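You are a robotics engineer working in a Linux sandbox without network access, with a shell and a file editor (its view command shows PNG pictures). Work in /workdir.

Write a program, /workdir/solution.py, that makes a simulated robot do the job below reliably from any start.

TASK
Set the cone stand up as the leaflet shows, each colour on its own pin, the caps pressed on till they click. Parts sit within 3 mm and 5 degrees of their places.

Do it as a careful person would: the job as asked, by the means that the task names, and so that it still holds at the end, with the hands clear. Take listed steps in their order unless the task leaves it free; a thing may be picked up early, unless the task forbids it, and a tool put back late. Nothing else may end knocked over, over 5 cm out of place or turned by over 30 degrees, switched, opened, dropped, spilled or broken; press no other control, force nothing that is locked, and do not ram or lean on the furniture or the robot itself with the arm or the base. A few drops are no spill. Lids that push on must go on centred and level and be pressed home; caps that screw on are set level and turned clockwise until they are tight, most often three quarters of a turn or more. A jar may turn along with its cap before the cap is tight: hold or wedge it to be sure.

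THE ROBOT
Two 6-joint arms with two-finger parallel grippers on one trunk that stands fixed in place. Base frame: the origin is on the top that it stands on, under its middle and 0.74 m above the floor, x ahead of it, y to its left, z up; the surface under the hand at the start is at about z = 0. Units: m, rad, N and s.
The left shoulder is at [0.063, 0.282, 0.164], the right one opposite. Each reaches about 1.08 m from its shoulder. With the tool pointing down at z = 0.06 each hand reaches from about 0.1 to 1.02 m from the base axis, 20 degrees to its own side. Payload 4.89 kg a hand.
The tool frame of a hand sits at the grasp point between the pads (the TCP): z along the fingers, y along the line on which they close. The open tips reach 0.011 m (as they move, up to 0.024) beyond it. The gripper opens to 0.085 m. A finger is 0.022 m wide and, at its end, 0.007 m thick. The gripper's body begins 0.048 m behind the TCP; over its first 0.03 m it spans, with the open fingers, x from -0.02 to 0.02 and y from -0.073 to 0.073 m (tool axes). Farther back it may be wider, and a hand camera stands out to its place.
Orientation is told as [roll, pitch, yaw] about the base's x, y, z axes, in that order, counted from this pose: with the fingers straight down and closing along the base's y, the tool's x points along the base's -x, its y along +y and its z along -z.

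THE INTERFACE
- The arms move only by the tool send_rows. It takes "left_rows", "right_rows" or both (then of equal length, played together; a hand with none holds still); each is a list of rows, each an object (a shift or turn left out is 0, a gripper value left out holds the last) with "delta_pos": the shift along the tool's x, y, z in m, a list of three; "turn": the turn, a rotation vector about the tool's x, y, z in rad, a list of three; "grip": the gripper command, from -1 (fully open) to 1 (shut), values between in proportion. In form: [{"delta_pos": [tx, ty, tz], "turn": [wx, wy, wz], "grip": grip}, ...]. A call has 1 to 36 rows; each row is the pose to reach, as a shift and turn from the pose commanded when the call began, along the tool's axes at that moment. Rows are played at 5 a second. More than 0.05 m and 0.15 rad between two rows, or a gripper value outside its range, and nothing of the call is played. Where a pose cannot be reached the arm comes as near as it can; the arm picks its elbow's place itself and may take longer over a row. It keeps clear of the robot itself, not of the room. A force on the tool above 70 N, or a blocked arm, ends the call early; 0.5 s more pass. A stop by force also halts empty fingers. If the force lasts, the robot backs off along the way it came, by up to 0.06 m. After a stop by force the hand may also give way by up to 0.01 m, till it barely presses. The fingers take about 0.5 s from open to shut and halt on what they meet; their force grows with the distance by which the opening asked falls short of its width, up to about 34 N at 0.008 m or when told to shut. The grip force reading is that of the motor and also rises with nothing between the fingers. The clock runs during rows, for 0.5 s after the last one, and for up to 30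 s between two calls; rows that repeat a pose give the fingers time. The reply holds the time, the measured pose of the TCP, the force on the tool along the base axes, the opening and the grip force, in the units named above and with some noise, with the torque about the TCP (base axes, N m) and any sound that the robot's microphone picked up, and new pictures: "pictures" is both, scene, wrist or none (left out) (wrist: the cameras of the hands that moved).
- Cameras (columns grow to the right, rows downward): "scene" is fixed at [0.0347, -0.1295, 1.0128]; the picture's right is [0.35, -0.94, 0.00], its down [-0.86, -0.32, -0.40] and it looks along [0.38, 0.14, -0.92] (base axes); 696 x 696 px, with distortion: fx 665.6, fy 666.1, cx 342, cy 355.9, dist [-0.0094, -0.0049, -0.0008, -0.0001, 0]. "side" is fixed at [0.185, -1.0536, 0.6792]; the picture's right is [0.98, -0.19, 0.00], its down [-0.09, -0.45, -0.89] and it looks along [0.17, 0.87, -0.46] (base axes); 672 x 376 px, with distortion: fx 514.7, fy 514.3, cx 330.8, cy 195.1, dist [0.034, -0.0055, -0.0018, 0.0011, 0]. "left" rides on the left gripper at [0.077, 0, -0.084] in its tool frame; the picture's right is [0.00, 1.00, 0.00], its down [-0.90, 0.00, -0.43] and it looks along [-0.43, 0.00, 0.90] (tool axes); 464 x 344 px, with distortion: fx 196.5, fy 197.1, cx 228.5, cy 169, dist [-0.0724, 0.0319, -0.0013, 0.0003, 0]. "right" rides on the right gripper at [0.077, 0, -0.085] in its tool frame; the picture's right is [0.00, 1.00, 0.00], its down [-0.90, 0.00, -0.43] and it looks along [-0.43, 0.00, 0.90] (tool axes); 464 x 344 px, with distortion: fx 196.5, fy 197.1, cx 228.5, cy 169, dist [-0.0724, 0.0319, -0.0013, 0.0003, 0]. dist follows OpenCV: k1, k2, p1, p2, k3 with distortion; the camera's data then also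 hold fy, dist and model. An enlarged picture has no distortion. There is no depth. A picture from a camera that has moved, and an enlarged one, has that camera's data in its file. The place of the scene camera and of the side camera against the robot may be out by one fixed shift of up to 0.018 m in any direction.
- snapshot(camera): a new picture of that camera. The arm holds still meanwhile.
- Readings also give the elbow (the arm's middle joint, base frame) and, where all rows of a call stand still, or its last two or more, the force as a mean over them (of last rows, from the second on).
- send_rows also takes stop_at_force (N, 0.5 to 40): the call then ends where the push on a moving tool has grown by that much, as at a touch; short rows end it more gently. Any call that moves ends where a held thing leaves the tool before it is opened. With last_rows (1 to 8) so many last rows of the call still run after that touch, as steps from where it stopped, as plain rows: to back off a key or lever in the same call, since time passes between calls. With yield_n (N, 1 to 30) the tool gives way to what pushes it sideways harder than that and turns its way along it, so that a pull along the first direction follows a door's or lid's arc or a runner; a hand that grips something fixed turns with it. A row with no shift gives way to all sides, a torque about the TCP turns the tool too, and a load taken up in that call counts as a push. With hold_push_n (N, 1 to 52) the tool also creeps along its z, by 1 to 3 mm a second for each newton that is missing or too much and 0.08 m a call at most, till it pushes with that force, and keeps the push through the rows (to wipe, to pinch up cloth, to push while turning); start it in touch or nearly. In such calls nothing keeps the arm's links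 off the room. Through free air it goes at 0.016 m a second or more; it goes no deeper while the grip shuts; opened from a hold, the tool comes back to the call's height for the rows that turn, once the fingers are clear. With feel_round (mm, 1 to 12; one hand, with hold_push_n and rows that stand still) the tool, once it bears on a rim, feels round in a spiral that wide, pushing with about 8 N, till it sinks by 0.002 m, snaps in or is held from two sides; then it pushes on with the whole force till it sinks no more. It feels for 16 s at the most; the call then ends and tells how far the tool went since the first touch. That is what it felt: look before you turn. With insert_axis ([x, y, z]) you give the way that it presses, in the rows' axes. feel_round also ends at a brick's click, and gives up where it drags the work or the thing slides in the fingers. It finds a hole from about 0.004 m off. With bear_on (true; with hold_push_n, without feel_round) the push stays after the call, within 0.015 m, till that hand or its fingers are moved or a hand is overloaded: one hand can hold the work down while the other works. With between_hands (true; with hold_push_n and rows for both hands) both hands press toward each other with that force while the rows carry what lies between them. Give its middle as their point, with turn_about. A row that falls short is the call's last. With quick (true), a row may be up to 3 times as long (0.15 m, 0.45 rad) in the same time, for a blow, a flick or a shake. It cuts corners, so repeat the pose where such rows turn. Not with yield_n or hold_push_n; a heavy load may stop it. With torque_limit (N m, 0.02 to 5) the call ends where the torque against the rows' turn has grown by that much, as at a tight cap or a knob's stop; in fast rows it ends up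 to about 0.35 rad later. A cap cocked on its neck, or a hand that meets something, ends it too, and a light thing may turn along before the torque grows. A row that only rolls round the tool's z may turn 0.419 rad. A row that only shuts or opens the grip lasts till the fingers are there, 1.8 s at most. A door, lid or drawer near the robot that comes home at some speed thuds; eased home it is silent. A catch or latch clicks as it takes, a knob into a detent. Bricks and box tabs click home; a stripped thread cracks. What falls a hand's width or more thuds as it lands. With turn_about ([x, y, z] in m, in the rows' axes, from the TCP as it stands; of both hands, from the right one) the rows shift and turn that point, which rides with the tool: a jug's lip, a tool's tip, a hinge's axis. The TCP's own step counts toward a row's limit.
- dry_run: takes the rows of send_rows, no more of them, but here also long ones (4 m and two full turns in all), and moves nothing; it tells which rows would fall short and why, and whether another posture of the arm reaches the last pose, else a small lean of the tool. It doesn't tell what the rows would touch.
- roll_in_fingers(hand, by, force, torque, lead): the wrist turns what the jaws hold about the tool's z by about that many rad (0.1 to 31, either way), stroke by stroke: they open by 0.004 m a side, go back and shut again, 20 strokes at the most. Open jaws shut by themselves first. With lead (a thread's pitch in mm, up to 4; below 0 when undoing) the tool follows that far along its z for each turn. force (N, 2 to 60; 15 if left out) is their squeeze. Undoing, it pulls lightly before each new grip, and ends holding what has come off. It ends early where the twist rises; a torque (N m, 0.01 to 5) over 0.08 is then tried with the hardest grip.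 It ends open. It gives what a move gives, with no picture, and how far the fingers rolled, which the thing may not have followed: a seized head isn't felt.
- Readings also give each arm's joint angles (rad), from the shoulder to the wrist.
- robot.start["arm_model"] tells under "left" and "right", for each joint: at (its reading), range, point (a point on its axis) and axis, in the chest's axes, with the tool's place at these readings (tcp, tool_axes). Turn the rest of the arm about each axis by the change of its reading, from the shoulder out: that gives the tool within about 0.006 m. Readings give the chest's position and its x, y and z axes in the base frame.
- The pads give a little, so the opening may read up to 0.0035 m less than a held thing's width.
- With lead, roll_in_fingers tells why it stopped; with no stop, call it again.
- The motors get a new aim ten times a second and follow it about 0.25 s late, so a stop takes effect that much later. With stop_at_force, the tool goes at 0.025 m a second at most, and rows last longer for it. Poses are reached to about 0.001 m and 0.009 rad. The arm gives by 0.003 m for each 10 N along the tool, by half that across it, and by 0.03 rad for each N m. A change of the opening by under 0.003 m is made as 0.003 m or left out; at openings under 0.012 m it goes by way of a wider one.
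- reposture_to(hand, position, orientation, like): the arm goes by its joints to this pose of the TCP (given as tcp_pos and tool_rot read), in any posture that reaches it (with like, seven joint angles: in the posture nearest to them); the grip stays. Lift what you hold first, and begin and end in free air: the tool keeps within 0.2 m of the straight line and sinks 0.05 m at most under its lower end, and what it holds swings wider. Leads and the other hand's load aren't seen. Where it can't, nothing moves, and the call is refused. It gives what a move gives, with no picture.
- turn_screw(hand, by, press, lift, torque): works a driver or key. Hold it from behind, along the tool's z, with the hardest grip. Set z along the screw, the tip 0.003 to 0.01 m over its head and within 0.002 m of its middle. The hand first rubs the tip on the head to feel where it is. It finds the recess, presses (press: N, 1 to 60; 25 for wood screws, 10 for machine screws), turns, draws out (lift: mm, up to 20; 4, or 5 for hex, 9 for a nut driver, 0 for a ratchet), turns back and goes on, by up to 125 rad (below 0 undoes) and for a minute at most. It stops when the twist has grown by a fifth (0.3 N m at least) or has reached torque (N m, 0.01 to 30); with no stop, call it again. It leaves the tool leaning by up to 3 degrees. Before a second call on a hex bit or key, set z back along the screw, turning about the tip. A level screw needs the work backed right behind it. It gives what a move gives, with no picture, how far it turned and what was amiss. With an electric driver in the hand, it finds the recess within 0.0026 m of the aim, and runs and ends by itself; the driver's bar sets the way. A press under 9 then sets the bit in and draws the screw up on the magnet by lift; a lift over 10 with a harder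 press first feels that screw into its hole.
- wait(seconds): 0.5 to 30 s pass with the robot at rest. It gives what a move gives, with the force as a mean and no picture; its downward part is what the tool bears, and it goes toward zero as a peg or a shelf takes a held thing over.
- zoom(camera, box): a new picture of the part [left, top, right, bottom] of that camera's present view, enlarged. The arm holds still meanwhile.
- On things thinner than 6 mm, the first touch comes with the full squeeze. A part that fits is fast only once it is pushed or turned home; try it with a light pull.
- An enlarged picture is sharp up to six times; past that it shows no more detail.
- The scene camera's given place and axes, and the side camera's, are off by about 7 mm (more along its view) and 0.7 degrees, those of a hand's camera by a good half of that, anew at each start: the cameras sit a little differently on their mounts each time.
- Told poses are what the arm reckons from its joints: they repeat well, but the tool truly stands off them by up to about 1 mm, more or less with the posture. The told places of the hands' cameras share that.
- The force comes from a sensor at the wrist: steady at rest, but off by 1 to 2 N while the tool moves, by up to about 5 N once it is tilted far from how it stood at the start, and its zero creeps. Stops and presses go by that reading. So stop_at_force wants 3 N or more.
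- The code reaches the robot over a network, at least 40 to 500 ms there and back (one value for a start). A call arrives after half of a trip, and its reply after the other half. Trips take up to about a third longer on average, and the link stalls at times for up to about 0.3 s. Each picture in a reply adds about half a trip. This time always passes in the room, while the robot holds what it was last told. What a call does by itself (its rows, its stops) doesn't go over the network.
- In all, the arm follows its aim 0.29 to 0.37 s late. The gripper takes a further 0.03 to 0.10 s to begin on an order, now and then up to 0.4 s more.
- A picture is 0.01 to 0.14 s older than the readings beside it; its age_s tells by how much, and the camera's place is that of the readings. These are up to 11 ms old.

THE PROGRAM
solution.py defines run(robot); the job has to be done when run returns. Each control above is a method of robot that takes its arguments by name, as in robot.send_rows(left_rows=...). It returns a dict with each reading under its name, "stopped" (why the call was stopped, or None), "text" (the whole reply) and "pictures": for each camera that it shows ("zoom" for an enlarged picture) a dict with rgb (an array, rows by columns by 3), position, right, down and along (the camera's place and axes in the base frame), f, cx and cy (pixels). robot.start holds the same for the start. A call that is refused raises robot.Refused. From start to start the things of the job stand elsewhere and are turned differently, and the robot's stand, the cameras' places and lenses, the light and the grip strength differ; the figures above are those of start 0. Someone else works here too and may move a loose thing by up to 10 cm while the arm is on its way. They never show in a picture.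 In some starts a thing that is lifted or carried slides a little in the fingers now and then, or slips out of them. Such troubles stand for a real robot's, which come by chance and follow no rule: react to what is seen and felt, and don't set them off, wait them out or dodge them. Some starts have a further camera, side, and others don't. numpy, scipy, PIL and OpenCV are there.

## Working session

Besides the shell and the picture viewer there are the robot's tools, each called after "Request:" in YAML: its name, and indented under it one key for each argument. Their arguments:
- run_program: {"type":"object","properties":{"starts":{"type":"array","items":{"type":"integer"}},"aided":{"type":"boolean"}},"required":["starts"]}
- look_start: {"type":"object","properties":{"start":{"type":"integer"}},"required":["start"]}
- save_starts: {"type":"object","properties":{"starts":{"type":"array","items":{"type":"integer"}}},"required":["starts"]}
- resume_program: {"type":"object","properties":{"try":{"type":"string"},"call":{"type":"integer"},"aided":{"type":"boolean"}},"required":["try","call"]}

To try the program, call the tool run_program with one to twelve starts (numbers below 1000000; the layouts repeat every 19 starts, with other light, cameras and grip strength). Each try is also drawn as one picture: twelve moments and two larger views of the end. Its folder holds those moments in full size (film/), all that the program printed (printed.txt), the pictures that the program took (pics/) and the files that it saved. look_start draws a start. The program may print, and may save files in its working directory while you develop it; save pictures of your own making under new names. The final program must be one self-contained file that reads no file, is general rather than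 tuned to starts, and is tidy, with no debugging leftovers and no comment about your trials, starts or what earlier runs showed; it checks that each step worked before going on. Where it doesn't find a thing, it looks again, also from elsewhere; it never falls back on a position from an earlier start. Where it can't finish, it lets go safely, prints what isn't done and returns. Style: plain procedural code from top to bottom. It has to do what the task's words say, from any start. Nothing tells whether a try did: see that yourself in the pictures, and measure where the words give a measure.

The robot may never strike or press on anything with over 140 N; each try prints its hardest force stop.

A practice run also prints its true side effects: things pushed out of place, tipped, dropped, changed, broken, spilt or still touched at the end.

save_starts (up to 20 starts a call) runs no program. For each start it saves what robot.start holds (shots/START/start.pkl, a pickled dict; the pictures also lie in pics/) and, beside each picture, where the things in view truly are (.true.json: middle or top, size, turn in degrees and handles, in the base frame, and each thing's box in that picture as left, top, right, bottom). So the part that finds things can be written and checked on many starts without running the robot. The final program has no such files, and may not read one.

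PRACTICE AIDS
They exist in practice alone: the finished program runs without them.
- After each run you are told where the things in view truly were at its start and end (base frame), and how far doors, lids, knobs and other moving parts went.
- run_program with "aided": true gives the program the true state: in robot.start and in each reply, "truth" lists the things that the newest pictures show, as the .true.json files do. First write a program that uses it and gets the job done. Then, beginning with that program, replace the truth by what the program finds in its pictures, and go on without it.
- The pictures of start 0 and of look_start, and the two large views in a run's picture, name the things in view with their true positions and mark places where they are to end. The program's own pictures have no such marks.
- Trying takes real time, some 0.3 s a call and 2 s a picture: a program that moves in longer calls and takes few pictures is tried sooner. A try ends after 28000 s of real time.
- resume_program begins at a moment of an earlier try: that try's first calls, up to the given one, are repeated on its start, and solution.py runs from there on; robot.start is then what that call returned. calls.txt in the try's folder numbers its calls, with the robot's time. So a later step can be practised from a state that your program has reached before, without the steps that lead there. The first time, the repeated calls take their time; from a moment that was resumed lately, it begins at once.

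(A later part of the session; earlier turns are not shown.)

View /workdir/view/a.png

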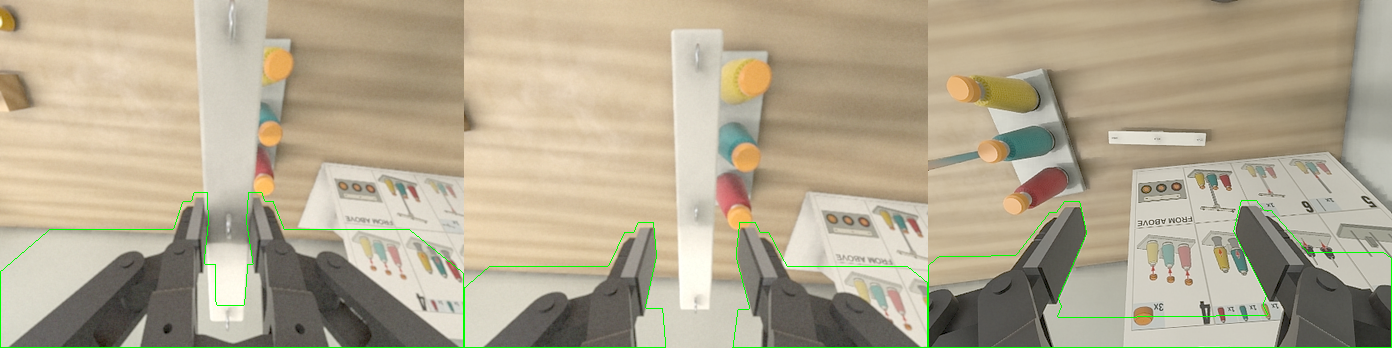

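```bash
cd /workdir && wc -l src/* && cat src/00_head* src/10_* src/20_* src/30_*
```

```text
   23 src/00_head.py
   86 src/10_geometry.py
  141 src/20_shapes.py
  129 src/30_parts.py
  194 src/40_arm.py
  187 src/45_motion.py
  296 src/50_vision.py
  171 src/55_search.py
  207 src/60_looking.py
  185 src/65_planning.py
  262 src/70_handling.py
   67 src/80_run.py
 1948 total
"""Assembles the cone stand as its leaflet shows: holders, cones, caps, mast, guide.

The hand cameras survey the table and are calibrated on the stand's base. Every part is
measured by matching the edges of its model, both before it is taken and again in the hand,
is lowered into place under a force limit, and is looked at once more after it is let go.
"""
import itertools

import cv2
import numpy as np
from scipy.linalg import block_diag
from scipy.spatial import cKDTree
from scipy.spatial.transform import Rotation

HANDS = ("left", "right")
OTHER = {"left": "right", "right": "left"}
SIDE = {"left": 1, "right": -1}


class Setback(Exception):
    """A step did not work out and may be tried again."""


# ---------------------------------------------------------------- geometry

UP = np.array([0.0, 0.0, 1.0])
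TOOL_DOWN = np.diag([-1.0, 1.0, -1.0])
TWELVE_WAYS = np.arange(12) * np.pi / 6


def pose(position=(0, 0, 0), rotation=None):
    """A 4 x 4 pose."""
    out = np.eye(4)
    out[:3, 3] = position
    if rotation is not None:
        out[:3, :3] = rotation
    return out


def turn(vector):
    return cv2.Rodrigues(np.asarray(vector, float))[0]


def turn_vector(rotation):
    return Rotation.from_matrix(rotation).as_rotvec()


def nudge(six):
    """The pose made of a shift and a rotation vector."""
    return pose(six[:3], turn(six[3:]))


def inverse(frame):
    return pose(-frame[:3, :3].T @ frame[:3, 3], frame[:3, :3].T)


def place(frame, points):
    """Points of a frame, told in its parent's axes."""
    return np.asarray(points, float) @ frame[:3, :3].T + frame[:3, 3]


def shifted(frame, shift):
    return pose(frame[:3, 3] + shift, frame[:3, :3])


def unit(vectors):
    return vectors / np.maximum(np.linalg.norm(vectors, axis=-1, keepdims=True), 1e-12)


def angle_between(first, second):
    return float(np.arccos(np.clip(unit(first) @ unit(second), -1, 1)))


def heading(vector):
    return float(np.arctan2(vector[1], vector[0]))


def wrap(angle, period=2 * np.pi):
    return (angle + period / 2) % period - period / 2


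def flat_pose(x, y, yaw=0.0, z=0.0):
    return pose((x, y, z), turn(UP * yaw))


def tool_rotation(yaw, lean=0.0):
    """Fingers down, turned by yaw; a positive lean lifts the camera over the fingers."""
    return turn(UP * yaw) @ TOOL_DOWN @ turn((0, lean, 0))


def aligning(source, target):
    """The shortest rotation that takes one direction to another."""
    axis = np.cross(source, target)
    if np.linalg.norm(axis) < 1e-9:
        axis = np.cross(source, np.roll(source, 1) + (0.1, 0.2, 0.3))
    return turn(unit(axis) * angle_between(source, target))


def between(first, second, share):
    spin = turn_vector(first[:3, :3].T @ second[:3, :3])
    return pose(first[:3, 3] + share * (second[:3, 3] - first[:3, 3]), first[:3, :3] @ turn(spin * share))


def gap(first, second):
    """Distance and angle between two poses."""
    return (float(np.linalg.norm(first[:3, 3] - second[:3, 3])),
            float(np.linalg.norm(turn_vector(first[:3, :3].T @ second[:3, :3]))))


# ---------------------------------------------------------------- shapes

def box(one, other, rounding=0.0):
    """A solid box between two corners, given in mm."""
    low, high = np.minimum(one, other) / 1000, np.maximum(one, other) / 1000
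    return {"kind": "box", "centre": (low + high) / 2, "half": (high - low) / 2, "rounding": rounding / 1000,
            "planes": np.vstack([np.c_[np.eye(3), high], np.c_[-np.eye(3), -low]]),
            "corners": np.array(list(itertools.product(*zip(low, high))))}


def lathe(profile, at=(0, 0)):
    """A convex solid of revolution from (radius, height) pairs, bottom to top, in mm."""
    profile, centre = np.array(profile) / 1000, np.r_[at, 0] / 1000
    angles = np.linspace(0, 2 * np.pi, 20, endpoint=False)
    planes = [[0, 0, -1, -profile[0, 1]], [0, 0, 1, profile[-1, 1]]]
    for (r0, z0), (r1, z1) in zip(profile, profile[1:]):
        outward, upward = unit(np.array([z1 - z0, r0 - r1]))
        normals = np.c_[outward * np.cos(angles), outward * np.sin(angles), np.full(20, upward)]
        planes.extend(np.c_[normals, normals @ centre + 0.987 * outward * r0 + upward * z0])
    corners = [centre + (r * np.cos(a), r * np.sin(a), z) for r, z in profile for a in angles]
    return {"kind": "lathe", "centre": centre, "profile": profile,
            "planes": np.array(planes), "corners": np.array(corners)}


def filler(shape):
    """A solid that takes up room but whose edges are not matched in pictures."""
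    return dict(shape, kind="filler")


def hole(centre, radius, square=False, facing=1):
    """The rim of a hole in a face that looks along z (facing 1) or against it (-1), in mm."""
    return {"kind": "hole", "centre": np.array(centre) / 1000, "radius": radius / 1000,
            "square": square, "facing": facing}


def spread(length, step):
    """Evenly spread shares of a length, clear of its ends."""
    count = int(np.clip(length / step, 3, 240))
    return (np.arange(count) + 0.5) / count


def ring(radius, step):
    angles = 2 * np.pi * spread(2 * np.pi * radius + 8 * step, step)
    return (np.c_[np.cos(angles), np.sin(angles), 0 * angles],
            np.c_[-np.sin(angles), np.cos(angles), 0 * angles])


def box_edges(shape, eye, step):
    """Outline of a box seen from eye; a sharp box also shows its inner edges."""
    half, rounding, axes = shape["half"], shape["rounding"], np.eye(3)
    for along, sign_a, sign_b in itertools.product(range(3), (-1, 1), (-1, 1)):
        a, b = (along + 1) % 3, (along + 2) % 3
        seen = int(sign_a * eye[a] > half[a] - rounding) + int(sign_b * eye[b] > half[b] - rounding)
        if seen == 0 or (seen == 2 and rounding):
            continue
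        corner = sign_a * (half[a] - rounding) * axes[a] + sign_b * (half[b] - rounding) * axes[b]
        outward = unit(np.cross(axes[along], eye - corner))
        outward = outward * np.sign(outward @ (sign_a * axes[a] + sign_b * axes[b]))
        length = 2 * (half[along] - 1.5 * rounding)
        points = corner + rounding * outward + np.outer((spread(length, step) - 0.5) * length, axes[along])
        yield points, np.tile(axes[along], (len(points), 1))


def lathe_edges(shape, eye, step):
    """Rims and flanks of a solid of revolution seen from eye."""
    profile = shape["profile"]
    slopes = np.diff(profile, axis=0)
    normals = np.vstack([[0, -1], unit(np.c_[slopes[:, 1], -slopes[:, 0]]), [0, 1]])
    for index, (radius, height) in enumerate(profile):
        outward, tangents = ring(radius, step)
        points = radius * outward + height * UP
        seen = [np.sum((n[0] * outward + n[1] * UP) * (eye - points), axis=1) > 0
                for n in normals[index:index + 2]]
        keep = (seen[0] | seen[1]) if normals[index] @ normals[index + 1] < 0.92 else (seen[0] ^ seen[1])
        yield points[keep], tangents[keep]
    for (r0, z0), (r1, z1), (outward, upward) in zip(profile, profile[1:], normals[1:]):
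        cosine = (r0 * outward - upward * (eye[2] - z0)) / (outward * np.hypot(*eye[:2]) + 1e-12)
        if abs(cosine) < 1:
            for angle in heading(eye) + np.arccos(cosine) * np.array([-1, 1]):
                side = np.array([np.cos(angle), np.sin(angle), 0])
                start, end = r0 * side + z0 * UP, r1 * side + z1 * UP
                shares = spread(np.linalg.norm(end - start), step)
                yield start + np.outer(shares, end - start), np.tile(unit(end - start), (len(shares), 1))


def hole_edges(shape, eye, step):
    radius = shape["radius"]
    if eye[2] * shape["facing"] < 0.25 * np.linalg.norm(eye):
        return
    if not shape["square"]:
        outward, tangents = ring(radius, step)
        yield radius * outward, tangents
        return
    shares = (spread(4 * radius, step) - 0.5) * 1.5 * radius
    for outward in np.array([(1, 0, 0), (0, 1, 0), (-1, 0, 0), (0, -1, 0)], float):
        tangent = np.cross(UP, outward)
        yield radius * outward + np.outer(shares, tangent), np.tile(tangent, (len(shares), 1))


EDGE_MAKERS = {"box": box_edges, "lathe": lathe_edges, "hole": hole_edges, "filler": lambda *_: ()}


def solids(model):
    return [shape for shape in model if shape["kind"] != "hole"]


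def corners_of(model):
    return np.vstack([shape["corners"] for shape in solids(model)])


def distance_to(model, points):
    """A lower bound on how far points are from a model, in its frame; below 0 inside it."""
    return np.min([(points @ shape["planes"][:, :3].T - shape["planes"][:, 3]).max(axis=-1)
                   for shape in solids(model)], axis=0)


def hidden_by(model, eye, points, margin):
    """Which points lie behind a model, grown by margin, as seen from eye (all in its frame)."""
    hidden = np.zeros(len(points), bool)
    for shape in solids(model):
        normals, offsets = shape["planes"][:, :3], shape["planes"][:, 3] + margin
        rate = (points - eye) @ normals.T
        meet = (offsets - normals @ eye) / np.where(np.abs(rate) < 1e-12, 1e-12, rate)
        hidden |= np.where(rate < 0, meet, 0).max(axis=1).clip(0) < np.where(rate >= 0, meet, 1).min(axis=1).clip(None, 1)
    return hidden


def model_edges(model, eye, step):
    """Points and tangents of the edges that a model shows to eye."""
    points, tangents = [np.zeros((0, 3))], [np.zeros((0, 3))]
    for shape in model:
        found = list(EDGE_MAKERS[shape["kind"]](shape, eye - shape["centre"], step))
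        if found:
            own = np.vstack([edge[0] for edge in found]) + shape["centre"]
            others = [other for other in model if other is not shape and other["kind"] != "filler"]
            keep = ~hidden_by(others, eye, own, -0.0003)
            points.append(own[keep])
            tangents.append(np.vstack([edge[1] for edge in found])[keep])
    return np.vstack(points), np.vstack(tangents)


# ---------------------------------------------------------------- the parts

PINS = [(-82, -18), (0, -18), (82, -18)]
SOCKET = (0, 44)
PLATE_TOP = 0.018
CONE_ORDER = ("red", "teal", "yellow")

# Each part's z is up once assembled, with the origin in the middle of its underside.
MODELS = {
    "base": [box((-125, -65, 0), (125, 65, 18), 4), box((-13, 31, 13), (13, 57, 58), 1.1),
             hole(SOCKET + (57.8,), 6.37, square=True)]
            + [lathe([(3, 18), (3, 142.5), (1.35, 146)], pin) for pin in PINS],
    "leaflet": [box((-210, 0, 0), (210, 1, 301), 0.4), filler(box((-210, 1, 0), (210, 60, 301))),
                filler(box((-210, 60, 30), (210, 170, 160)))],
    "holder": [lathe([(25, 0), (25, 4)]), lathe([(20.5, 4), (16, 37.8), (14, 41)]),
               hole((0, 0, 41), 3.5), hole((0, 0, 0), 4.5, facing=-1)],
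    "cone": [lathe([(24.5, 0), (23.5, 9)]), lathe([(26.3, 9), (29.3, 13.3), (20.4, 98), (12, 102.3)]),
             lathe([(12, 102.3), (10.5, 113.2)]), hole((0, 0, 113.2), 6.85), hole((0, 0, 0), 21, facing=-1)],
    "cap": [lathe([(16, 0), (16, 10), (13, 13.6)]), hole((0, 0, 0), 4.2, facing=-1)],
    "mast": [box((-6, -6, 0), (6, 6, 250), 1.1)],
    "guide": [box((-95, -12.5, 25.2), (95, 12.5, 30.8), 1.4), box((-12.6, -12.6, 0), (12.6, 12.6, 27), 1.3),
              hole((0, 0, 0.2), 6.37, square=True, facing=-1)]
             + [filler(box((x - 6, -1.5, 30), (x + 6, 1.5, 43))) for x in (-82, 0, 82)],
}
MIDDLES = {kind: (corners_of(model[:2]).min(axis=0) + corners_of(model[:2]).max(axis=0)) / 2
           for kind, model in MODELS.items()}

# Spheres (x, y, z, radius in mm) that enclose a part while it is carried.
LOAD_SPHERES = {
    "holder": [(0, 0, 8, 27), (0, 0, 26, 22)],
    "cone": [(0, 0, 15, 32), (0, 0, 45, 30), (0, 0, 75, 27), (0, 0, 97, 22)],
    "cap": [(0, 0, 6, 18)],
    "mast": [(0, 0, z, 11) for z in np.linspace(5, 245, 17)],
    "guide": [(x, 0, 30, 17) for x in np.linspace(-86, 86, 11)] + [(0, 0, 10, 21)],
}


def symmetries(kind):
    """Poses in a part's frame that leave it looking the same."""
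    count = {"mast": 4, "guide": 2}.get(kind, 24)
    spins = [flat_pose(0, 0, 2 * np.pi * index / count) for index in range(count)]
    if kind == "mast":
        spins += [pose((0, 0, 0.25), turn((np.pi, 0, 0))) @ spin for spin in spins]
    return spins


def resting(kind, rotation):
    """The pose of a part that rests on the table, turned so, with its middle over the origin."""
    middle = rotation @ MIDDLES[kind]
    return pose((-middle[0], -middle[1], -(corners_of(MODELS[kind]) @ rotation[2]).min()), rotation)


def lying(kind, degrees, axis=(0, 1, 0)):
    return resting(kind, turn(np.radians(degrees) * np.array(axis)))


# The ways in which each part can rest, the usual one first.
RESTS = {
    "base": [pose()],
    "leaflet": [pose((0, -0.0965, 0), turn((-np.radians(30), 0, 0)))],
    "holder": [lying("holder", 0), lying("holder", 180), lying("holder", 105)],
    "cone": [lying("cone", 0), lying("cone", 96)],
    "cap": [lying("cap", 0), lying("cap", 180), lying("cap", 90)],
    "mast": [lying("mast", 90)],
    "guide": [lying("guide", 0), lying("guide", 90, (1, 0, 0)), lying("guide", 17),
              lying("guide", 132, (1, 0, 0))],
}

# The robot's own camera post.
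POST = [lathe([(58, 0), (58, 90)], (-10, 0)), box((-110, -30, 85), (74, 30, 118)),
        box((-70, -25, 110), (12, 25, 220)), box((-110, -25, 220), (-15, 25, 400)),
        box((-220, -25, 400), (-55, 25, 720)), box((-230, -80, 700), (-20, 80, 900))]


def new_part(kind, colour):
    return {"kind": kind, "colour": colour, "model": MODELS[kind], "pose": None, "last_seen": None,
            "sought": False, "hand": None, "grip": None, "width": None, "direct": False, "bound_for": None,
            "seat": None, "pressed": False}


def name_of(part):
    return f"{part['colour']} cone" if part["kind"] == "cone" else part["kind"]


def middle_of(part, at=None):
    return place(part["pose"] if at is None else at, MIDDLES[part["kind"]])


def known(job, without=()):
    """Everything whose place is known."""
    return [part for part in job["parts"] if part["pose"] is not None and all(part is not p for p in without)]


def outline(part, at):
    """Points along the edges that a part shows from above."""
    eye = place(inverse(at), middle_of(part, at) + UP)
    return place(at, model_edges(part["model"], eye, 0.01)[0])


def room_round(job, part, points):
    """How far some points are from everything but a part; below 0 inside another thing."""
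    return np.min([distance_to(other["model"], place(inverse(other["pose"]), points)).min(axis=-1)
                   for other in known(job, [part])], axis=0, initial=1.0)


def load_of(job, hand):
    return next((part for part in job["parts"] if part["hand"] == hand), None)


def lose(part):
    """Notes that a part is no longer where it was."""
    part.update(last_seen=middle_of(part), hand=None, seat=None, pose=None, pressed=False, sought=False)


def riders(job, part, at):
    """The parts that are fitted to a part, each with where it would be if that part were at a pose."""
    return [(other, at @ inverse(part["pose"]) @ other["pose"])
            for other in known(job) if other["seat"] and part is job["base"]]


def set_pose(job, part, at):
    """Notes where a part is; what is fitted to it goes along."""
    for other, moved in riders(job, part, at):
        other["pose"] = moved
    if part["hand"]:
        part["grip"] = inverse(tool(job, part["hand"])) @ at
    part["pose"] = at
```

```bash
cd /workdir && cat src/40_* src/45_* src/50_*
```

```text
# ---------------------------------------------------------------- the arms and the room they need

SHOULDER_HEIGHT, SHOULDER_OFFSET, WRIST_OFFSET = 0.164, 0.138, 0.134
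UPPER_ARM, FOREARM, WRIST_LINK, HAND_LENGTH = 0.425, 0.392, 0.100, 0.242
JOINT_RANGES = np.array([(-2.9, 2.9), (-1.6, 1.9), (0.35, 2.75), (-1.05, 4.65), (0.3, 2.84), (-2.95, 2.95)])
FULLY_OPEN = 0.085

# An arm's spheres run from its foot to its load; these are the indices at which its sections begin.
SHOULDER, ELBOW, WRIST, HAND, LOAD = 3, 16, 35, 39, 69
BLOCKED = 1000.0


def tool(job, hand):
    state = job["state"]
    rotation = Rotation.from_euler("xyz", state[f"{hand}_tool_rot"]).as_matrix()
    return pose(state[f"{hand}_tcp_pos"], rotation @ TOOL_DOWN)


def opening_of(job, hand):
    return float(np.clip(job["state"][f"{hand}_gripper_width"], 0, FULLY_OPEN))


def finger_tip(opening):
    """How far the tips reach beyond the TCP."""
    return 0.024 - 0.057 + np.sqrt(0.057 ** 2 - (opening / 2 - 0.006) ** 2)


def gripper_model(opening):
    """What the hand's own camera sees of the gripper."""
    half, tip = 500 * opening, 1000 * finger_tip(opening)
    model = [box((-19, -44, -72), (19, 44, -47))]
    for side in (-1, 1):
        model += [box((-11, side * half, tip - 39), (11, side * (half + 8), tip)),
                  box((-8, side * half, tip - 39), (8, side * (half + 14), tip - 5)),
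                  box((-15, side * (half - 1), -72), (15, side * 76, tip - 37)),
                  box((-19, side * (half / 2 - 1), -72), (19, side * (half + 10), tip - 58))]
    return model


def hand_spheres(opening, load=None, grip=None):
    """Rows of x, y, z and radius in the tool's frame; the first twelve are the finger pads."""
    half, tip = 500 * opening, 1000 * finger_tip(opening)
    spheres = [(x, side * (half + y), tip - z, radius) for side in (-1, 1) for x in (-6, 6)
               for y, z, radius in ((4, 4, 5.5), (6.5, 14, 7.5), (6.5, 28, 7.5))]
    for side in (-1, 1):
        near = np.array([0, side * (half + 23), tip - 51])
        far = np.array([0, side * 57, -68 - 20 * (opening / FULLY_OPEN) ** 2])
        spheres += [(*(near + share * (far - near)), 14) for share in (0, 0.5, 1)]
        spheres += [(0, side * (half + 8), tip - 45, 14), (0, side * 22, -72, 23)]
    spheres += [(0, 0, -68, 22), (-42, 0, -95, 22), (-42, 0, -108, 22), (81, 0, -99, 20), (55, 0, -114, 10)]
    spheres += [(0, 0, -z, 44) for z in (122, 150, 180)]
    spheres = np.array(spheres, float) / 1000
    if load is not None:
        carried = np.array(LOAD_SPHERES[load["kind"]], float) / 1000
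        spheres = np.vstack([spheres, np.c_[place(grip, carried[:, :3]), carried[:, 3]]])
    return spheres


def level_axes(azimuth):
    ahead = np.c_[np.cos(azimuth), np.sin(azimuth), 0 * azimuth]
    return ahead, np.cross(UP, ahead)


def joints_for(job, hand, tools):
    """Joint angles, elbow up, for tool poses; NaN out of reach."""
    tools = np.asarray(tools).reshape(-1, 4, 4)
    along, across = tools[:, :3, 2], tools[:, :3, 0]
    out = tools[:, :3, 3] - HAND_LENGTH * along - job["feet"][hand] - SHOULDER_HEIGHT * UP
    with np.errstate(invalid="ignore"):
        azimuth = np.arctan2(out[:, 1], out[:, 0]) + SIDE[hand] * np.arcsin(WRIST_OFFSET / np.hypot(*out.T[:2]))
        ahead, left = level_axes(azimuth)
        link = unit(np.cross(along, left))
        forward, upward = np.sum((out - WRIST_LINK * link) * ahead, axis=1), (out - WRIST_LINK * link)[:, 2]
        bend = np.arccos((forward ** 2 + upward ** 2 - UPPER_ARM ** 2 - FOREARM ** 2) / (2 * UPPER_ARM * FOREARM))
    lift = np.arctan2(forward, upward) - np.arctan2(FOREARM * np.sin(bend), UPPER_ARM + FOREARM * np.cos(bend))
    pitch = np.arctan2(-link[:, 2], np.sum(link * ahead, axis=1))
    roll = np.arctan2(np.sum(np.cross(-link, across) * along, axis=1), -np.sum(link * across, axis=1))
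    return np.c_[azimuth, lift, bend, lift + bend - pitch, np.arccos(np.sum(along * left, axis=1).clip(-1, 1)), roll]


def arm_chain(job, hand, joints):
    """For rows of joint angles: the tool poses, and centres and radii of spheres from foot to wrist."""
    azimuth, lift, bend, nod, swivel, roll = np.atleast_2d(joints).T[:, :, None]
    ahead, left = level_axes(azimuth[:, 0])
    inward = -SIDE[hand] * left
    link = np.cos(lift + bend - nod) * ahead - np.sin(lift + bend - nod) * UP
    along = np.cos(swivel) * left + np.sin(swivel) * np.cross(left, link)
    across = -np.cos(roll) * link - np.sin(roll) * np.cross(along, link)
    shoulder = job["feet"][hand] + SHOULDER_HEIGHT * UP + 0 * ahead
    elbow = shoulder + UPPER_ARM * (np.sin(lift) * ahead + np.cos(lift) * UP)
    cuff = elbow + FOREARM * (np.sin(lift + bend) * ahead + np.cos(lift + bend) * UP)
    wrist = cuff + WRIST_OFFSET * inward + WRIST_LINK * link
    tools = np.tile(np.eye(4), (len(wrist), 1, 1))
    tools[:, :3] = np.stack([across, np.cross(along, across), along, wrist + HAND_LENGTH * along], axis=-1)

    stretches = [(shoulder - 0.134 * UP, shoulder, 3, 0.075),
                 (shoulder + 0.07 * inward, shoulder + 0.16 * inward, 4, 0.064),
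                 (shoulder + SHOULDER_OFFSET * inward, elbow + SHOULDER_OFFSET * inward, 9, 0.056),
                 (elbow + 0.16 * inward, elbow, 5, 0.066), (elbow, cuff, 10, 0.048),
                 (cuff - 0.005 * inward, cuff + WRIST_OFFSET * inward, 4, 0.05),
                 (wrist - 0.115 * link, wrist - 0.05 * link, 2, 0.052),
                 (wrist - 0.015 * along, wrist + 0.03 * along, 2, 0.052)]
    centres = [first + share * (last - first) for first, last, count, _ in stretches
               for share in np.linspace(0, 1, count)]
    radii = [radius for _, _, count, radius in stretches for _ in range(count)]
    return tools, np.stack(centres, axis=1), np.array(radii)


def arm_spheres(job, hand, joints, own=None):
    """Centres and radii of the spheres round an arm; own, if given, are those of its hand and load."""
    if own is None:
        load = load_of(job, hand)
        own = hand_spheres(opening_of(job, hand), load, load and load["grip"])
    tools, centres, radii = arm_chain(job, hand, joints)
    in_room = np.einsum("nij,kj->nki", tools[:, :3, :3], own[:, :3]) + tools[:, None, :3, 3]
    return np.nan_to_num(np.concatenate([centres, in_room], axis=1), nan=-9.0), np.r_[radii, own[:, 3]]


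def standing_spheres(job, hand):
    centres, radii = arm_spheres(job, hand, joints_for(job, hand, tool(job, hand)))
    return centres[0], radii


def sphere_gaps(centres, radii, other_centres, other_radii):
    """For each posture, the least gap between two sets of spheres."""
    squares = (np.sum(centres ** 2, axis=-1)[..., None] + np.sum(other_centres ** 2, axis=-1)[..., None, :]
               - 2 * centres @ np.swapaxes(other_centres, -1, -2))
    return (np.sqrt(squares.clip(0)) - radii[:, None] - other_radii).min(axis=(1, 2))


def model_gaps(model, at, centres, radii):
    """For each posture, the least gap between its spheres and a model."""
    local = place(inverse(at), centres)
    corners = corners_of(model)
    gaps = np.linalg.norm(local - local.clip(corners.min(axis=0), corners.max(axis=0)), axis=-1)
    near = gaps - radii < 0.04
    gaps[near] = np.maximum(distance_to(model, local[near]), np.where(gaps[near] > 0, gaps[near], -1))
    return (gaps - radii).min(axis=1)


def room_gaps(job, joints, centres, radii, without=(), landing=None):
    """For each posture, the gaps to the table, the walls, the robot's fixed parts and every thing.

    When landing, on "table" or "stand", the pads may come close to the table and the load may touch that.
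    """
    in_range = np.all((joints > JOINT_RANGES[:, 0]) & (joints < JOINT_RANGES[:, 1]), axis=1)
    heights = centres[..., 2] - radii
    heights[:, :SHOULDER] = 1
    if landing:
        heights[:, HAND:HAND + 12] = heights[:, LOAD:] = 1
    moving, sizes = centres[:, SHOULDER:], radii[SHOULDER:]
    gaps = [np.where(in_range, 1.0, -1.0), heights.min(axis=1),
            (job["walls"] - moving[..., :2] - sizes[:, None]).min(axis=(1, 2)),
            model_gaps(POST, pose(), moving, sizes),
            sphere_gaps(centres[:, WRIST:], radii[WRIST:], centres[:, :ELBOW], radii[:ELBOW]),
            (job["clutter"].query(moving, distance_upper_bound=0.15)[0] - sizes).min(axis=1).clip(0.003, 1)]
    for part in known(job, without):
        if not part["hand"]:
            end = LOAD if landing == "stand" and (part is job["base"] or part["seat"]) else None
            gaps.append(model_gaps(part["model"], part["pose"], centres[:, SHOULDER:end], radii[SHOULDER:end]))
    return np.stack(gaps, axis=1)


def risk(gaps):
    """A cost for each posture that rises as its gaps close, and is very high where one is shut."""
    return np.exp(-gaps.clip(0) / 0.012).sum(axis=-1) + BLOCKED * (gaps.min(axis=-1) < 0.001)


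def parkings(job, hand):
    """Postures in which an arm can wait, its hand held high."""
    outward = (0.0, 0.3, -0.3, -0.6, 0.7, 1.1, 1.6, 2.1)
    joints = np.array([(SIDE[hand] * azimuth, lift, bend, lift + bend, np.pi / 2, 0)
                       for lift, bend in ((-0.3, 1.6), (-0.65, 1.6)) for azimuth in outward])
    return joints[room_gaps(job, joints, *arm_spheres(job, hand, joints)).min(axis=1) > 0.005]


def prospects(job, hand, columns, own=None, without=(), landing=None):
    """For each run of tool poses, its risk with the other arm parked as well as it can be."""
    count = len(columns)
    joints = joints_for(job, hand, columns)
    centres, radii = arm_spheres(job, hand, joints, own)
    gaps = room_gaps(job, joints, centres, radii, without, landing)
    costs = risk(gaps.reshape(count, -1, gaps.shape[1]).min(axis=1))
    steps = np.abs(np.diff(joints.reshape(count, -1, 6), axis=1)).max(axis=(1, 2), initial=0)
    costs += BLOCKED * (steps > 1) + 0.02 * np.nan_to_num(np.abs(joints[:, 5])).reshape(count, -1).max(axis=1)
    open_runs = np.flatnonzero(costs < BLOCKED)
    if len(open_runs):
        centres = centres.reshape(count, -1, *centres.shape[1:])[open_runs][:, [0, -1]].reshape(-1, *centres.shape[1:])
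        others, sizes = arm_spheres(job, OTHER[hand], parkings(job, OTHER[hand]))
        apart = [sphere_gaps(centres, radii, other, sizes).reshape(-1, 2).min(axis=1) for other in others]
        costs[open_runs] += risk(np.max(apart, axis=0, initial=0)[:, None] - 0.01)
    return costs


# ---------------------------------------------------------------- moving

def send(job, **rows):
    """Has the robot play rows, and takes in its reply."""
    try:
        job["state"] = job["robot"].send_rows(**rows)
    except job["robot"].Refused as refusal:
        raise Setback(f"a move was refused: {refusal}") from refusal
    job["sounds"].append(str(job["state"].get("heard", "")))
    for part in job["parts"]:
        if part["hand"]:
            part["pose"] = tool(job, part["hand"]) @ part["grip"]


def rows_to(job, hand, tools):
    """Rows through a run of poses; their turns go on smoothly past half a revolution."""
    rows, spin = [], np.zeros(3)
    for step in inverse(tool(job, hand)) @ np.asarray(tools):
        short = turn_vector(step[:3, :3])
        spin = min(short, short - 2 * np.pi * unit(short), key=lambda vector: np.linalg.norm(vector - spin))
        rows.append({"delta_pos": step[:3, 3].tolist(), "turn": spin.tolist()})
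    return {f"{hand}_rows": rows}


def check_load(job, hand):
    load = load_of(job, hand)
    if load and opening_of(job, hand) < load["width"] - 0.008:
        lose(load)
        raise Setback(f"the {name_of(load)} slipped out of the {hand} hand")


def play(job, hand, tools, **options):
    """Runs the tool through poses; tells whether a touch or a block stopped it."""
    most = 36 if options else 24
    for first in range(0, len(tools), most):
        send(job, **rows_to(job, hand, tools[first:first + most]), **options)
        check_load(job, hand)
        if job["state"]["stopped"]:
            return True
    return False


def line(start, end, step=0.03):
    distance, angle = gap(start, end)
    count = int(max(distance / step, angle / 0.1)) + 1
    return [between(start, end, (index + 1) / count) for index in range(count)]


def glide(job, hand, target):
    """A straight move through free air."""
    if play(job, hand, line(tool(job, hand), target)) or gap(tool(job, hand), target)[0] > 0.008:
        raise Setback(f"the {hand} arm was held up")


def rise(job, hand, height):
    glide(job, hand, shifted(tool(job, hand), height * UP))


def feel_down(job, hand, depth, step, force):
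    """Lowers the tool in small steps and tells whether it met that force; it is left unstrained."""
    if depth <= 0:
        return False
    start = tool(job, hand)
    if play(job, hand, line(start, shifted(start, -depth * UP), step), stop_at_force=force):
        return True
    strain = tool(job, hand)[2, 3] - (start[2, 3] - depth)
    if strain > 0.002:
        play(job, hand, [shifted(tool(job, hand), strain * UP)])
    return False


def settle(job, hand, target, point=(0, 0, 0), tolerance=0.0003):
    """Goes to a pose close by, then shifts until a point of the tool's frame is where it belongs."""
    glide(job, hand, target)
    for _ in range(4):
        miss = place(target, point) - place(tool(job, hand), point)
        if np.linalg.norm(miss) < tolerance:
            break
        glide(job, hand, shifted(tool(job, hand), miss))


def set_opening(job, hand, opening):
    grip = float(np.clip(1 - 2 * opening / FULLY_OPEN, -1, 1))
    send(job, **{f"{hand}_rows": [{"grip": grip}]})


def in_reach(job, hand, tools):
    """Asks the robot whether it could follow a run of poses."""
    chosen = np.unique(np.linspace(len(tools) - 1, 0, 30).astype(int))
    try:
        return "fall short" not in job["robot"].dry_run(**rows_to(job, hand, [tools[index] for index in chosen]))["text"]
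    except job["robot"].Refused:
        return False


def swing(job, hand, first, last):
    """Evenly spaced postures from one to another, close enough to be played as rows."""
    joints = np.linspace(first, last, 20)
    tools = arm_chain(job, hand, joints)[0]
    shifts = np.linalg.norm(np.diff(tools[:, :3, 3], axis=0), axis=1)
    turns = np.linalg.norm(np.diff(tools[:, :3, :3], axis=0), axis=(1, 2)) / np.sqrt(2)
    count = int(max(19 * shifts.max() / 0.04, 19 * turns.max() / 0.12, np.abs(last - first).max() / 0.12)) + 1
    return np.linspace(first, last, count + 1)[1:]


def route_cost(job, hand, legs):
    """The length of a route, weighed by its risk and by how low it sweeps over the table."""
    joints = np.vstack([joints_for(job, hand, tool(job, hand))] + legs)
    joints = np.vstack([np.linspace(first, last, 2, endpoint=False) for first, last in zip(joints, joints[1:])])
    steps = np.abs(np.diff(joints, axis=0, append=joints[-1:])).max(axis=1)
    if not steps.max() < 0.5:
        return np.inf
    centres, radii = arm_spheres(job, hand, joints)
    gaps = np.c_[room_gaps(job, joints, centres, radii),
< truncated lines 309-394 >
...job, picture):
    return picture["told"] @ job["camera_fix"][picture["hand"]]


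def project(job, picture, points):
    """Pixels and depths of points."""
    local = place(inverse(camera_pose(job, picture)), points)
    depth = local[..., 2]
    return local[..., :2] / np.maximum(depth, 0.005)[..., None] * picture["f"] + picture["centre"], depth


def on_plane(job, picture, pixels, height):
    """Where the rays through pixels meet a level plane."""
    camera = camera_pose(job, picture)
    slopes = (np.asarray(pixels, float) - picture["centre"]) / picture["f"]
    rays = np.concatenate([slopes, np.ones_like(slopes[..., :1])], axis=-1) @ camera[:3, :3].T
    return camera[:3, 3] + rays * ((height - camera[2, 3]) / np.minimum(rays[..., 2:], -1e-3))


def look_up(job, picture, image, points):
    """The values of an image at points of the room; 0 outside it."""
    pixels, depth = project(job, picture, points)
    columns, rows = np.moveaxis(np.round(pixels).astype(int), -1, 0)
    inside = (depth > 0.02) & (columns >= 0) & (columns < image.shape[1]) & (rows >= 0) & (rows < image.shape[0])
    return np.where(inside, image[rows * inside, columns * inside], 0)


def read_picture(job, hand, shot):
    """A picture together with where the robot stood when it was taken."""
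    left, _, right = np.linalg.svd(np.c_[shot["right"], shot["down"], shot["along"]])
    rgb = np.asarray(shot["rgb"], np.float32)
    load = load_of(job, hand)
    screens = [(gripper_model(opening_of(job, hand)), tool(job, hand))]
    own, other = standing_spheres(job, hand), standing_spheres(job, OTHER[hand])
    return {"hand": hand, "told": pose(shot["position"], left @ right), "f": shot["f"],
            "centre": np.array([shot["cx"], shot["cy"]]), "rgb": rgb,
            "smooth": cv2.GaussianBlur(22 * np.sqrt(rgb + 10), (0, 0), 0.8),
            "screens": screens, "load": load, "load_pose": load and load["pose"],
            "arms": (np.vstack([own[0][:WRIST - 4], other[0]]), np.r_[own[1][:WRIST - 4], other[1]])}


def photograph(job, hand, points=None, margin=0.012):
    """A picture by a hand's camera: of all it sees, or enlarged to show some points."""
    lens = job["lenses"][hand]
    size = np.array(lens["rgb"].shape[1::-1])
    low, high = np.zeros(2), size
    if points is not None:
        local = place(inverse(tool(job, hand) @ CAMERA_MOUNT @ job["camera_fix"][hand]), np.atleast_2d(points))
        depth = local[:, 2:].clip(0.03)
        rays = np.c_[(local[:, :2] / depth).clip(-1.4, 1.4), np.ones(len(local))]
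        matrix = np.array([[lens["f"], 0, lens["cx"]], [0, lens.get("fy", lens["f"]), lens["cy"]], [0, 0, 1]])
        pixels = cv2.projectPoints(rays, np.zeros(3), np.zeros(3), matrix, np.asarray(lens.get("dist", [0.0] * 5), float))[0][:, 0]
        pad = margin * lens["f"] / depth
        low, high = (pixels - pad).min(axis=0).clip(0, size), (pixels + pad).max(axis=0).clip(0, size)
        half = size / 2 * np.clip(((high - low) / size).max(), 1 / 6, 1)
        middle = ((low + high) / 2).clip(half, size - half)
        low, high = middle - half, middle + half
    reply = job["robot"].zoom(camera=hand, box=[int(round(value)) for value in (*low, *high)])
    return read_picture(job, hand, reply["pictures"]["zoom"])


def portrait(job, hand, part, margin=0.012):
    return photograph(job, hand, place(part["pose"], corners_of(part["model"])), margin)


def fill_hull(job, picture, mask, points):
    pixels, depth = project(job, picture, points)
    if depth.max() > 0.005:
        hull = cv2.convexHull(np.round(pixels.clip(-4000, 4000) * 4).astype(np.int32))
        cv2.fillConvexPoly(mask, hull, 1, cv2.LINE_8, 2)


def silhouette(job, picture, model, at, grow=0.0):
    mask = np.zeros(picture["rgb"].shape[:2], np.uint8)
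    for shape in solids(model):
        corners = shape["corners"] + grow * np.sign(np.round(shape["corners"] - shape["corners"].mean(axis=0), 6))
        fill_hull(job, picture, mask, place(at, corners))
    return mask > 0


def robot_mask(job, picture):
    """The pixels that show the robot."""
    if "robot" not in picture:
        mask = np.zeros(picture["rgb"].shape[:2], np.uint8)
        eye = camera_pose(job, picture)[:3, 3]
        circle = ring(1, 1)[0]
        for centre, radius in zip(*picture["arms"]):
            if project(job, picture, centre)[1] > radius:
                fill_hull(job, picture, mask, centre + 1.05 * radius * circle @ aligning(UP, unit(centre - eye)).T)
        mask = (mask > 0) | silhouette(job, picture, POST[:4], pose(), 0.003)
        picture["robot"] = mask | silhouette(job, picture, *picture["screens"][0], 0.003)
    return picture["robot"]


def taken_mask(job, picture, without=()):
    """The pixels that show the robot or a thing whose place is known."""
    mask = robot_mask(job, picture).copy()
    for part in known(job, without):
        at = picture["load_pose"] if part is picture["load"] else part["pose"]
        mask |= silhouette(job, picture, part["model"], at, 0.003)
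    return mask


def free_mask(job, picture, part):
    """The pixels in which a part can be told by its colour; a bright one may stand before other parts."""
    without = [part] + [job["base"]] * (part["colour"] != "pale")
    if part is job["base"]:
        without += [other for other in job["parts"] if other["seat"]]
    key = [part["colour"]] + [other["pose"].tobytes() for other in known(job, without)]
    if picture.get("free", (None,))[0] != key:
        free = ~taken_mask(job, picture, without)
        if part["kind"] in ("cone", "cap"):
            without += [other for other in job["parts"][2:] if other["colour"] != part["colour"]]
            free |= colours(job, picture)[part["colour"]] & ~taken_mask(job, picture, without)
        picture["free"] = (key, free)
    return picture["free"][1]


def table_mask(job, picture):
    """The pixels whose rays end on the table, ahead of the robot and short of the walls."""
    rows, columns = np.indices(picture["rgb"].shape[:2])
    ground = on_plane(job, picture, np.dstack([columns, rows]), 0.0)
    return (ground[..., 0] > -0.06) & np.all(ground[..., :2] < job["walls"], axis=-1) & (ground[..., 1] > -1.5)


def colours(job, picture):
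    """Masks of the colours in a picture, judged against the table's wood."""
    if "colours" not in picture:
        logs = np.log(cv2.GaussianBlur(picture["rgb"], (0, 0), 0.8) + 6)
        tint = np.dstack([logs[..., 0] - logs[..., 1], logs[..., 2] - logs[..., 1], logs[..., 1]])
        wood = job["wood"][picture["hand"]]
        samples = tint[table_mask(job, picture) & ~robot_mask(job, picture)][::7]
        wide = picture["f"] < job["lenses"][picture["hand"]]["f"] * 1.3
        for width in (0.2, 0.12, 0.08) if wide else (0.08,):
            close = samples[np.linalg.norm(samples[:, :2] - wood[:2], axis=1) < width]
            wood = np.median(close, axis=0) if len(close) > 1000 else wood
        if wide:
            job["wood"][picture["hand"]] = wood
        tint -= wood
        masks = {name: np.all((tint[..., :2] > low) & (tint[..., :2] < high), axis=-1)
                 for name, (low, high) in TINTS.items()}
        masks["orange"] |= (picture["rgb"][..., 0] > 248) & (tint[..., 1] < -0.2)
        masks["black"] = masks["grey"] & (tint[..., 2] < -0.3)
        masks["pale"] = masks["grey"] & (tint[..., 2] > -0.55)
        picture["colours"] = masks
    return picture["colours"]


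# ---------------------------------------------------------------- matching a model's edges

ON_TABLE = np.diag([0.008, 0.008, 0.0005, 0.002, 0.002, 0.1])
UNBOUND = np.diag([0.006, 0.006, 0.008, 0.3, 0.3, 0.3])
CAMERA_DOUBT = np.array([0.004, 0.004, 0.004, 0.007, 0.007, 0.007])


def visible_edges(job, picture, part, at):
    """Points of a part's edges that are in plain view, with their pixels and normals there."""
    eye = camera_pose(job, picture)[:3, 3]
    step = 5 * np.linalg.norm(eye - middle_of(part, at)) / picture["f"]
    points, tangents = model_edges(part["model"], place(inverse(at), eye), step)
    points, tangents = place(at, points), tangents @ at[:3, :3].T
    pixels, depth = project(job, picture, points)
    keep = (depth > 0.03) & np.all((pixels > 4) & (pixels < np.array(picture["rgb"].shape[1::-1]) - 5), axis=1)
    riding = riders(job, part, at)
    screens = picture["screens"] + [(other["model"], moved) for other, moved in riding]
    screens += [(other["model"], picture["load_pose"] if other is picture["load"] else other["pose"])
                for other in known(job, [part, *(other for other, _ in riding)])]
    for model, frame in screens:
        if keep.any():
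            back = inverse(frame)
            local_eye, local = place(back, eye), place(back, points[keep])
            corners = 1000 * corners_of(model)
            close = hidden_by([box(corners.min(axis=0), corners.max(axis=0))], local_eye, local, 0.001)
            keep[np.flatnonzero(keep)[close]] = ~hidden_by(model, local_eye, local[close], 0.001)
    points, pixels = points[keep], pixels[keep]
    along = unit(project(job, picture, points + 1e-4 * tangents[keep])[0] - pixels)
    return points, pixels, np.c_[-along[:, 1], along[:, 0]]


def profiles(picture, pixels, ways, offsets, half_width):
    """The colours along narrow bands that run some ways through pixels."""
    line = pixels[:, None] + offsets[None, :, None] * ways[:, None]
    sideways = np.c_[-ways[:, 1], ways[:, 0]][:, None]
    return np.mean([cv2.remap(picture["smooth"], (line + shift * sideways).astype(np.float32), None, cv2.INTER_LINEAR,
                              borderMode=cv2.BORDER_REPLICATE) for shift in range(-half_width, half_width + 1)], axis=0)


def nearest_edges(picture, pixels, normals, reach):
    """Along each normal: the offset in pixels of the likeliest edge within reach, and how clear it is."""
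    offsets = np.arange(-reach - 1.5, reach + 1.6, 0.5)
    profile = profiles(picture, pixels, normals, offsets, 2)
    slope, offsets = np.linalg.norm(profile[:, 4:] - profile[:, :-4], axis=2), offsets[2:-2]
    peaks = (slope[:, 1:-1] >= slope[:, :-2]) & (slope[:, 1:-1] > slope[:, 2:])
    merit = peaks * slope[:, 1:-1].clip(0, 40) * np.exp(-1.1 * (offsets[1:-1] / reach) ** 2)
    rows, best = np.arange(len(pixels)), merit.argmax(axis=1) + 1
    before, strength, after = (slope[rows, best + shift] for shift in (-1, 0, 1))
    fraction = (0.5 * (before - after) / np.minimum(before - 2 * strength + after, -1e-6)).clip(-1, 1)
    return offsets[best] + 0.5 * fraction, ((strength - 4) / 16).clip(0, 1) * (merit.max(axis=1) > 0)


def edge_equations(job, picture, part, at, reach):
    """Per edge point: how it moves with the part and with the camera, its offset, weight and tolerance."""
    points, pixels, normals = visible_edges(job, picture, part, at)
    if len(points) < 6:
        return np.zeros((0, 16))
    camera = camera_pose(job, picture)
    local = place(inverse(camera), points)
    span = float(np.clip(reach * picture["f"] / np.median(local[:, 2]), 2.5, 40))
    offsets, clarity = nearest_edges(picture, pixels, normals, span)
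    push = np.c_[normals, -np.sum(normals * local[:, :2], axis=1) / local[:, 2]] * picture["f"] / local[:, 2:]
    in_room = push @ camera[:3, :3].T
    share = min(1.0, 80 / len(points))
    return np.c_[in_room, np.cross(points - middle_of(part, at), in_room), -push, -np.cross(local, push),
                 offsets, clarity, np.full(len(points), share), np.full(len(points), max(0.9, span / 3))]


def displaced(part, at, six):
    """A part's pose after a shift and a turn about its middle."""
    pivot = middle_of(part, at)
    return pose(pivot) @ nudge(six) @ pose(-pivot) @ at


def fit(job, part, pictures, start, freedom, reach, lead=np.zeros(6), calibrate=False):
    """Moves a part's model onto the edges in pictures.

    The columns of freedom are the errors to expect of the start, as shifts and turns in the base's
    axes, and lead is a first guess at them. With calibrate, the camera's place is corrected as well.
    Gives the pose, the share of edges found, and the errors as found.
    """
    doubt = block_diag(freedom, np.diag(CAMERA_DOUBT * calibrate))
    at, moved, support = displaced(part, start, freedom @ lead), np.r_[lead, np.zeros(6)], 0.0
    for width in np.r_[reach, np.geomspace(reach, 0.0005, 6), 0.0005]:
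        rows = np.vstack([edge_equations(job, picture, part, at, width) for picture in pictures])
        if len(rows) < 12:
            return start, 0.0, lead
        slopes, (offsets, clarity, share, tolerance) = rows[:, :12] @ doubt, rows[:, 12:].T
        step = np.zeros(12)
        for _ in range(6):
            misses = offsets - slopes @ step
            weights = clarity * share / (1 + (misses / tolerance) ** 2) ** 2
            step = np.linalg.solve(slopes.T @ (slopes * weights[:, None]) + np.eye(12),
                                   slopes.T @ (weights * offsets) - moved)
        moved += step
        step = doubt @ step
        at = displaced(part, at, step[:6])
        job["camera_fix"][pictures[0]["hand"]] = job["camera_fix"][pictures[0]["hand"]] @ nudge(step[6:])
        support = float(np.mean((np.abs(misses) < 1.2) * np.minimum(1, 4 * clarity)))
    return at, support, moved[:6]


def hunt(job, part, pictures, start, freedom, reach, tries, enough=0.8):
    """Fits again and again from scattered guesses, so that no wrong edge can hold the model."""
    best = fit(job, part, pictures, start, freedom, reach)
    for index in range(tries):
        if best[1] > enough:
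            break
        scatter = job["random"].normal(size=6)
        found = fit(job, part, pictures, start, freedom, reach, best[2] + 0.5 * scatter if index % 2 else scatter)
        if found[1] > best[1] + 0.01:
            best = found
    return best[:2]


def likeness(job, part, pictures, at):
    """How well a part's outline and its colour agree in pictures, and how much of it is in view."""
    hits = misses = seen = 0.0
    for picture in pictures:
        body = silhouette(job, picture, part["model"], at)
        if not body.any():
            continue
        free, masks = free_mask(job, picture, part), colours(job, picture)
        rim = silhouette(job, picture, part["model"], at, 0.008) & ~silhouette(job, picture, part["model"], at, 0.001)
        pixels = project(job, picture, place(at, corners_of(part["model"])))[0]
        framed = np.mean(np.all((pixels >= 0) & (pixels < body.shape[::-1]), axis=1))
        own = masks[part["colour"]]
        foreign = masks["wood"] if part["kind"] == "cone" else ~own
        seen = max(seen, framed * np.sum(body & free) / body.sum())
        for other, moved in riders(job, part, at):
            free = free & ~silhouette(job, picture, other["model"], moved, 0.003)
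        hits += np.sum(body & free & own) / body.sum()
        misses += (np.sum(body & free & foreign) + np.sum(rim & free & own)) / body.sum()
    return hits / (hits + misses + 0.02), seen
```

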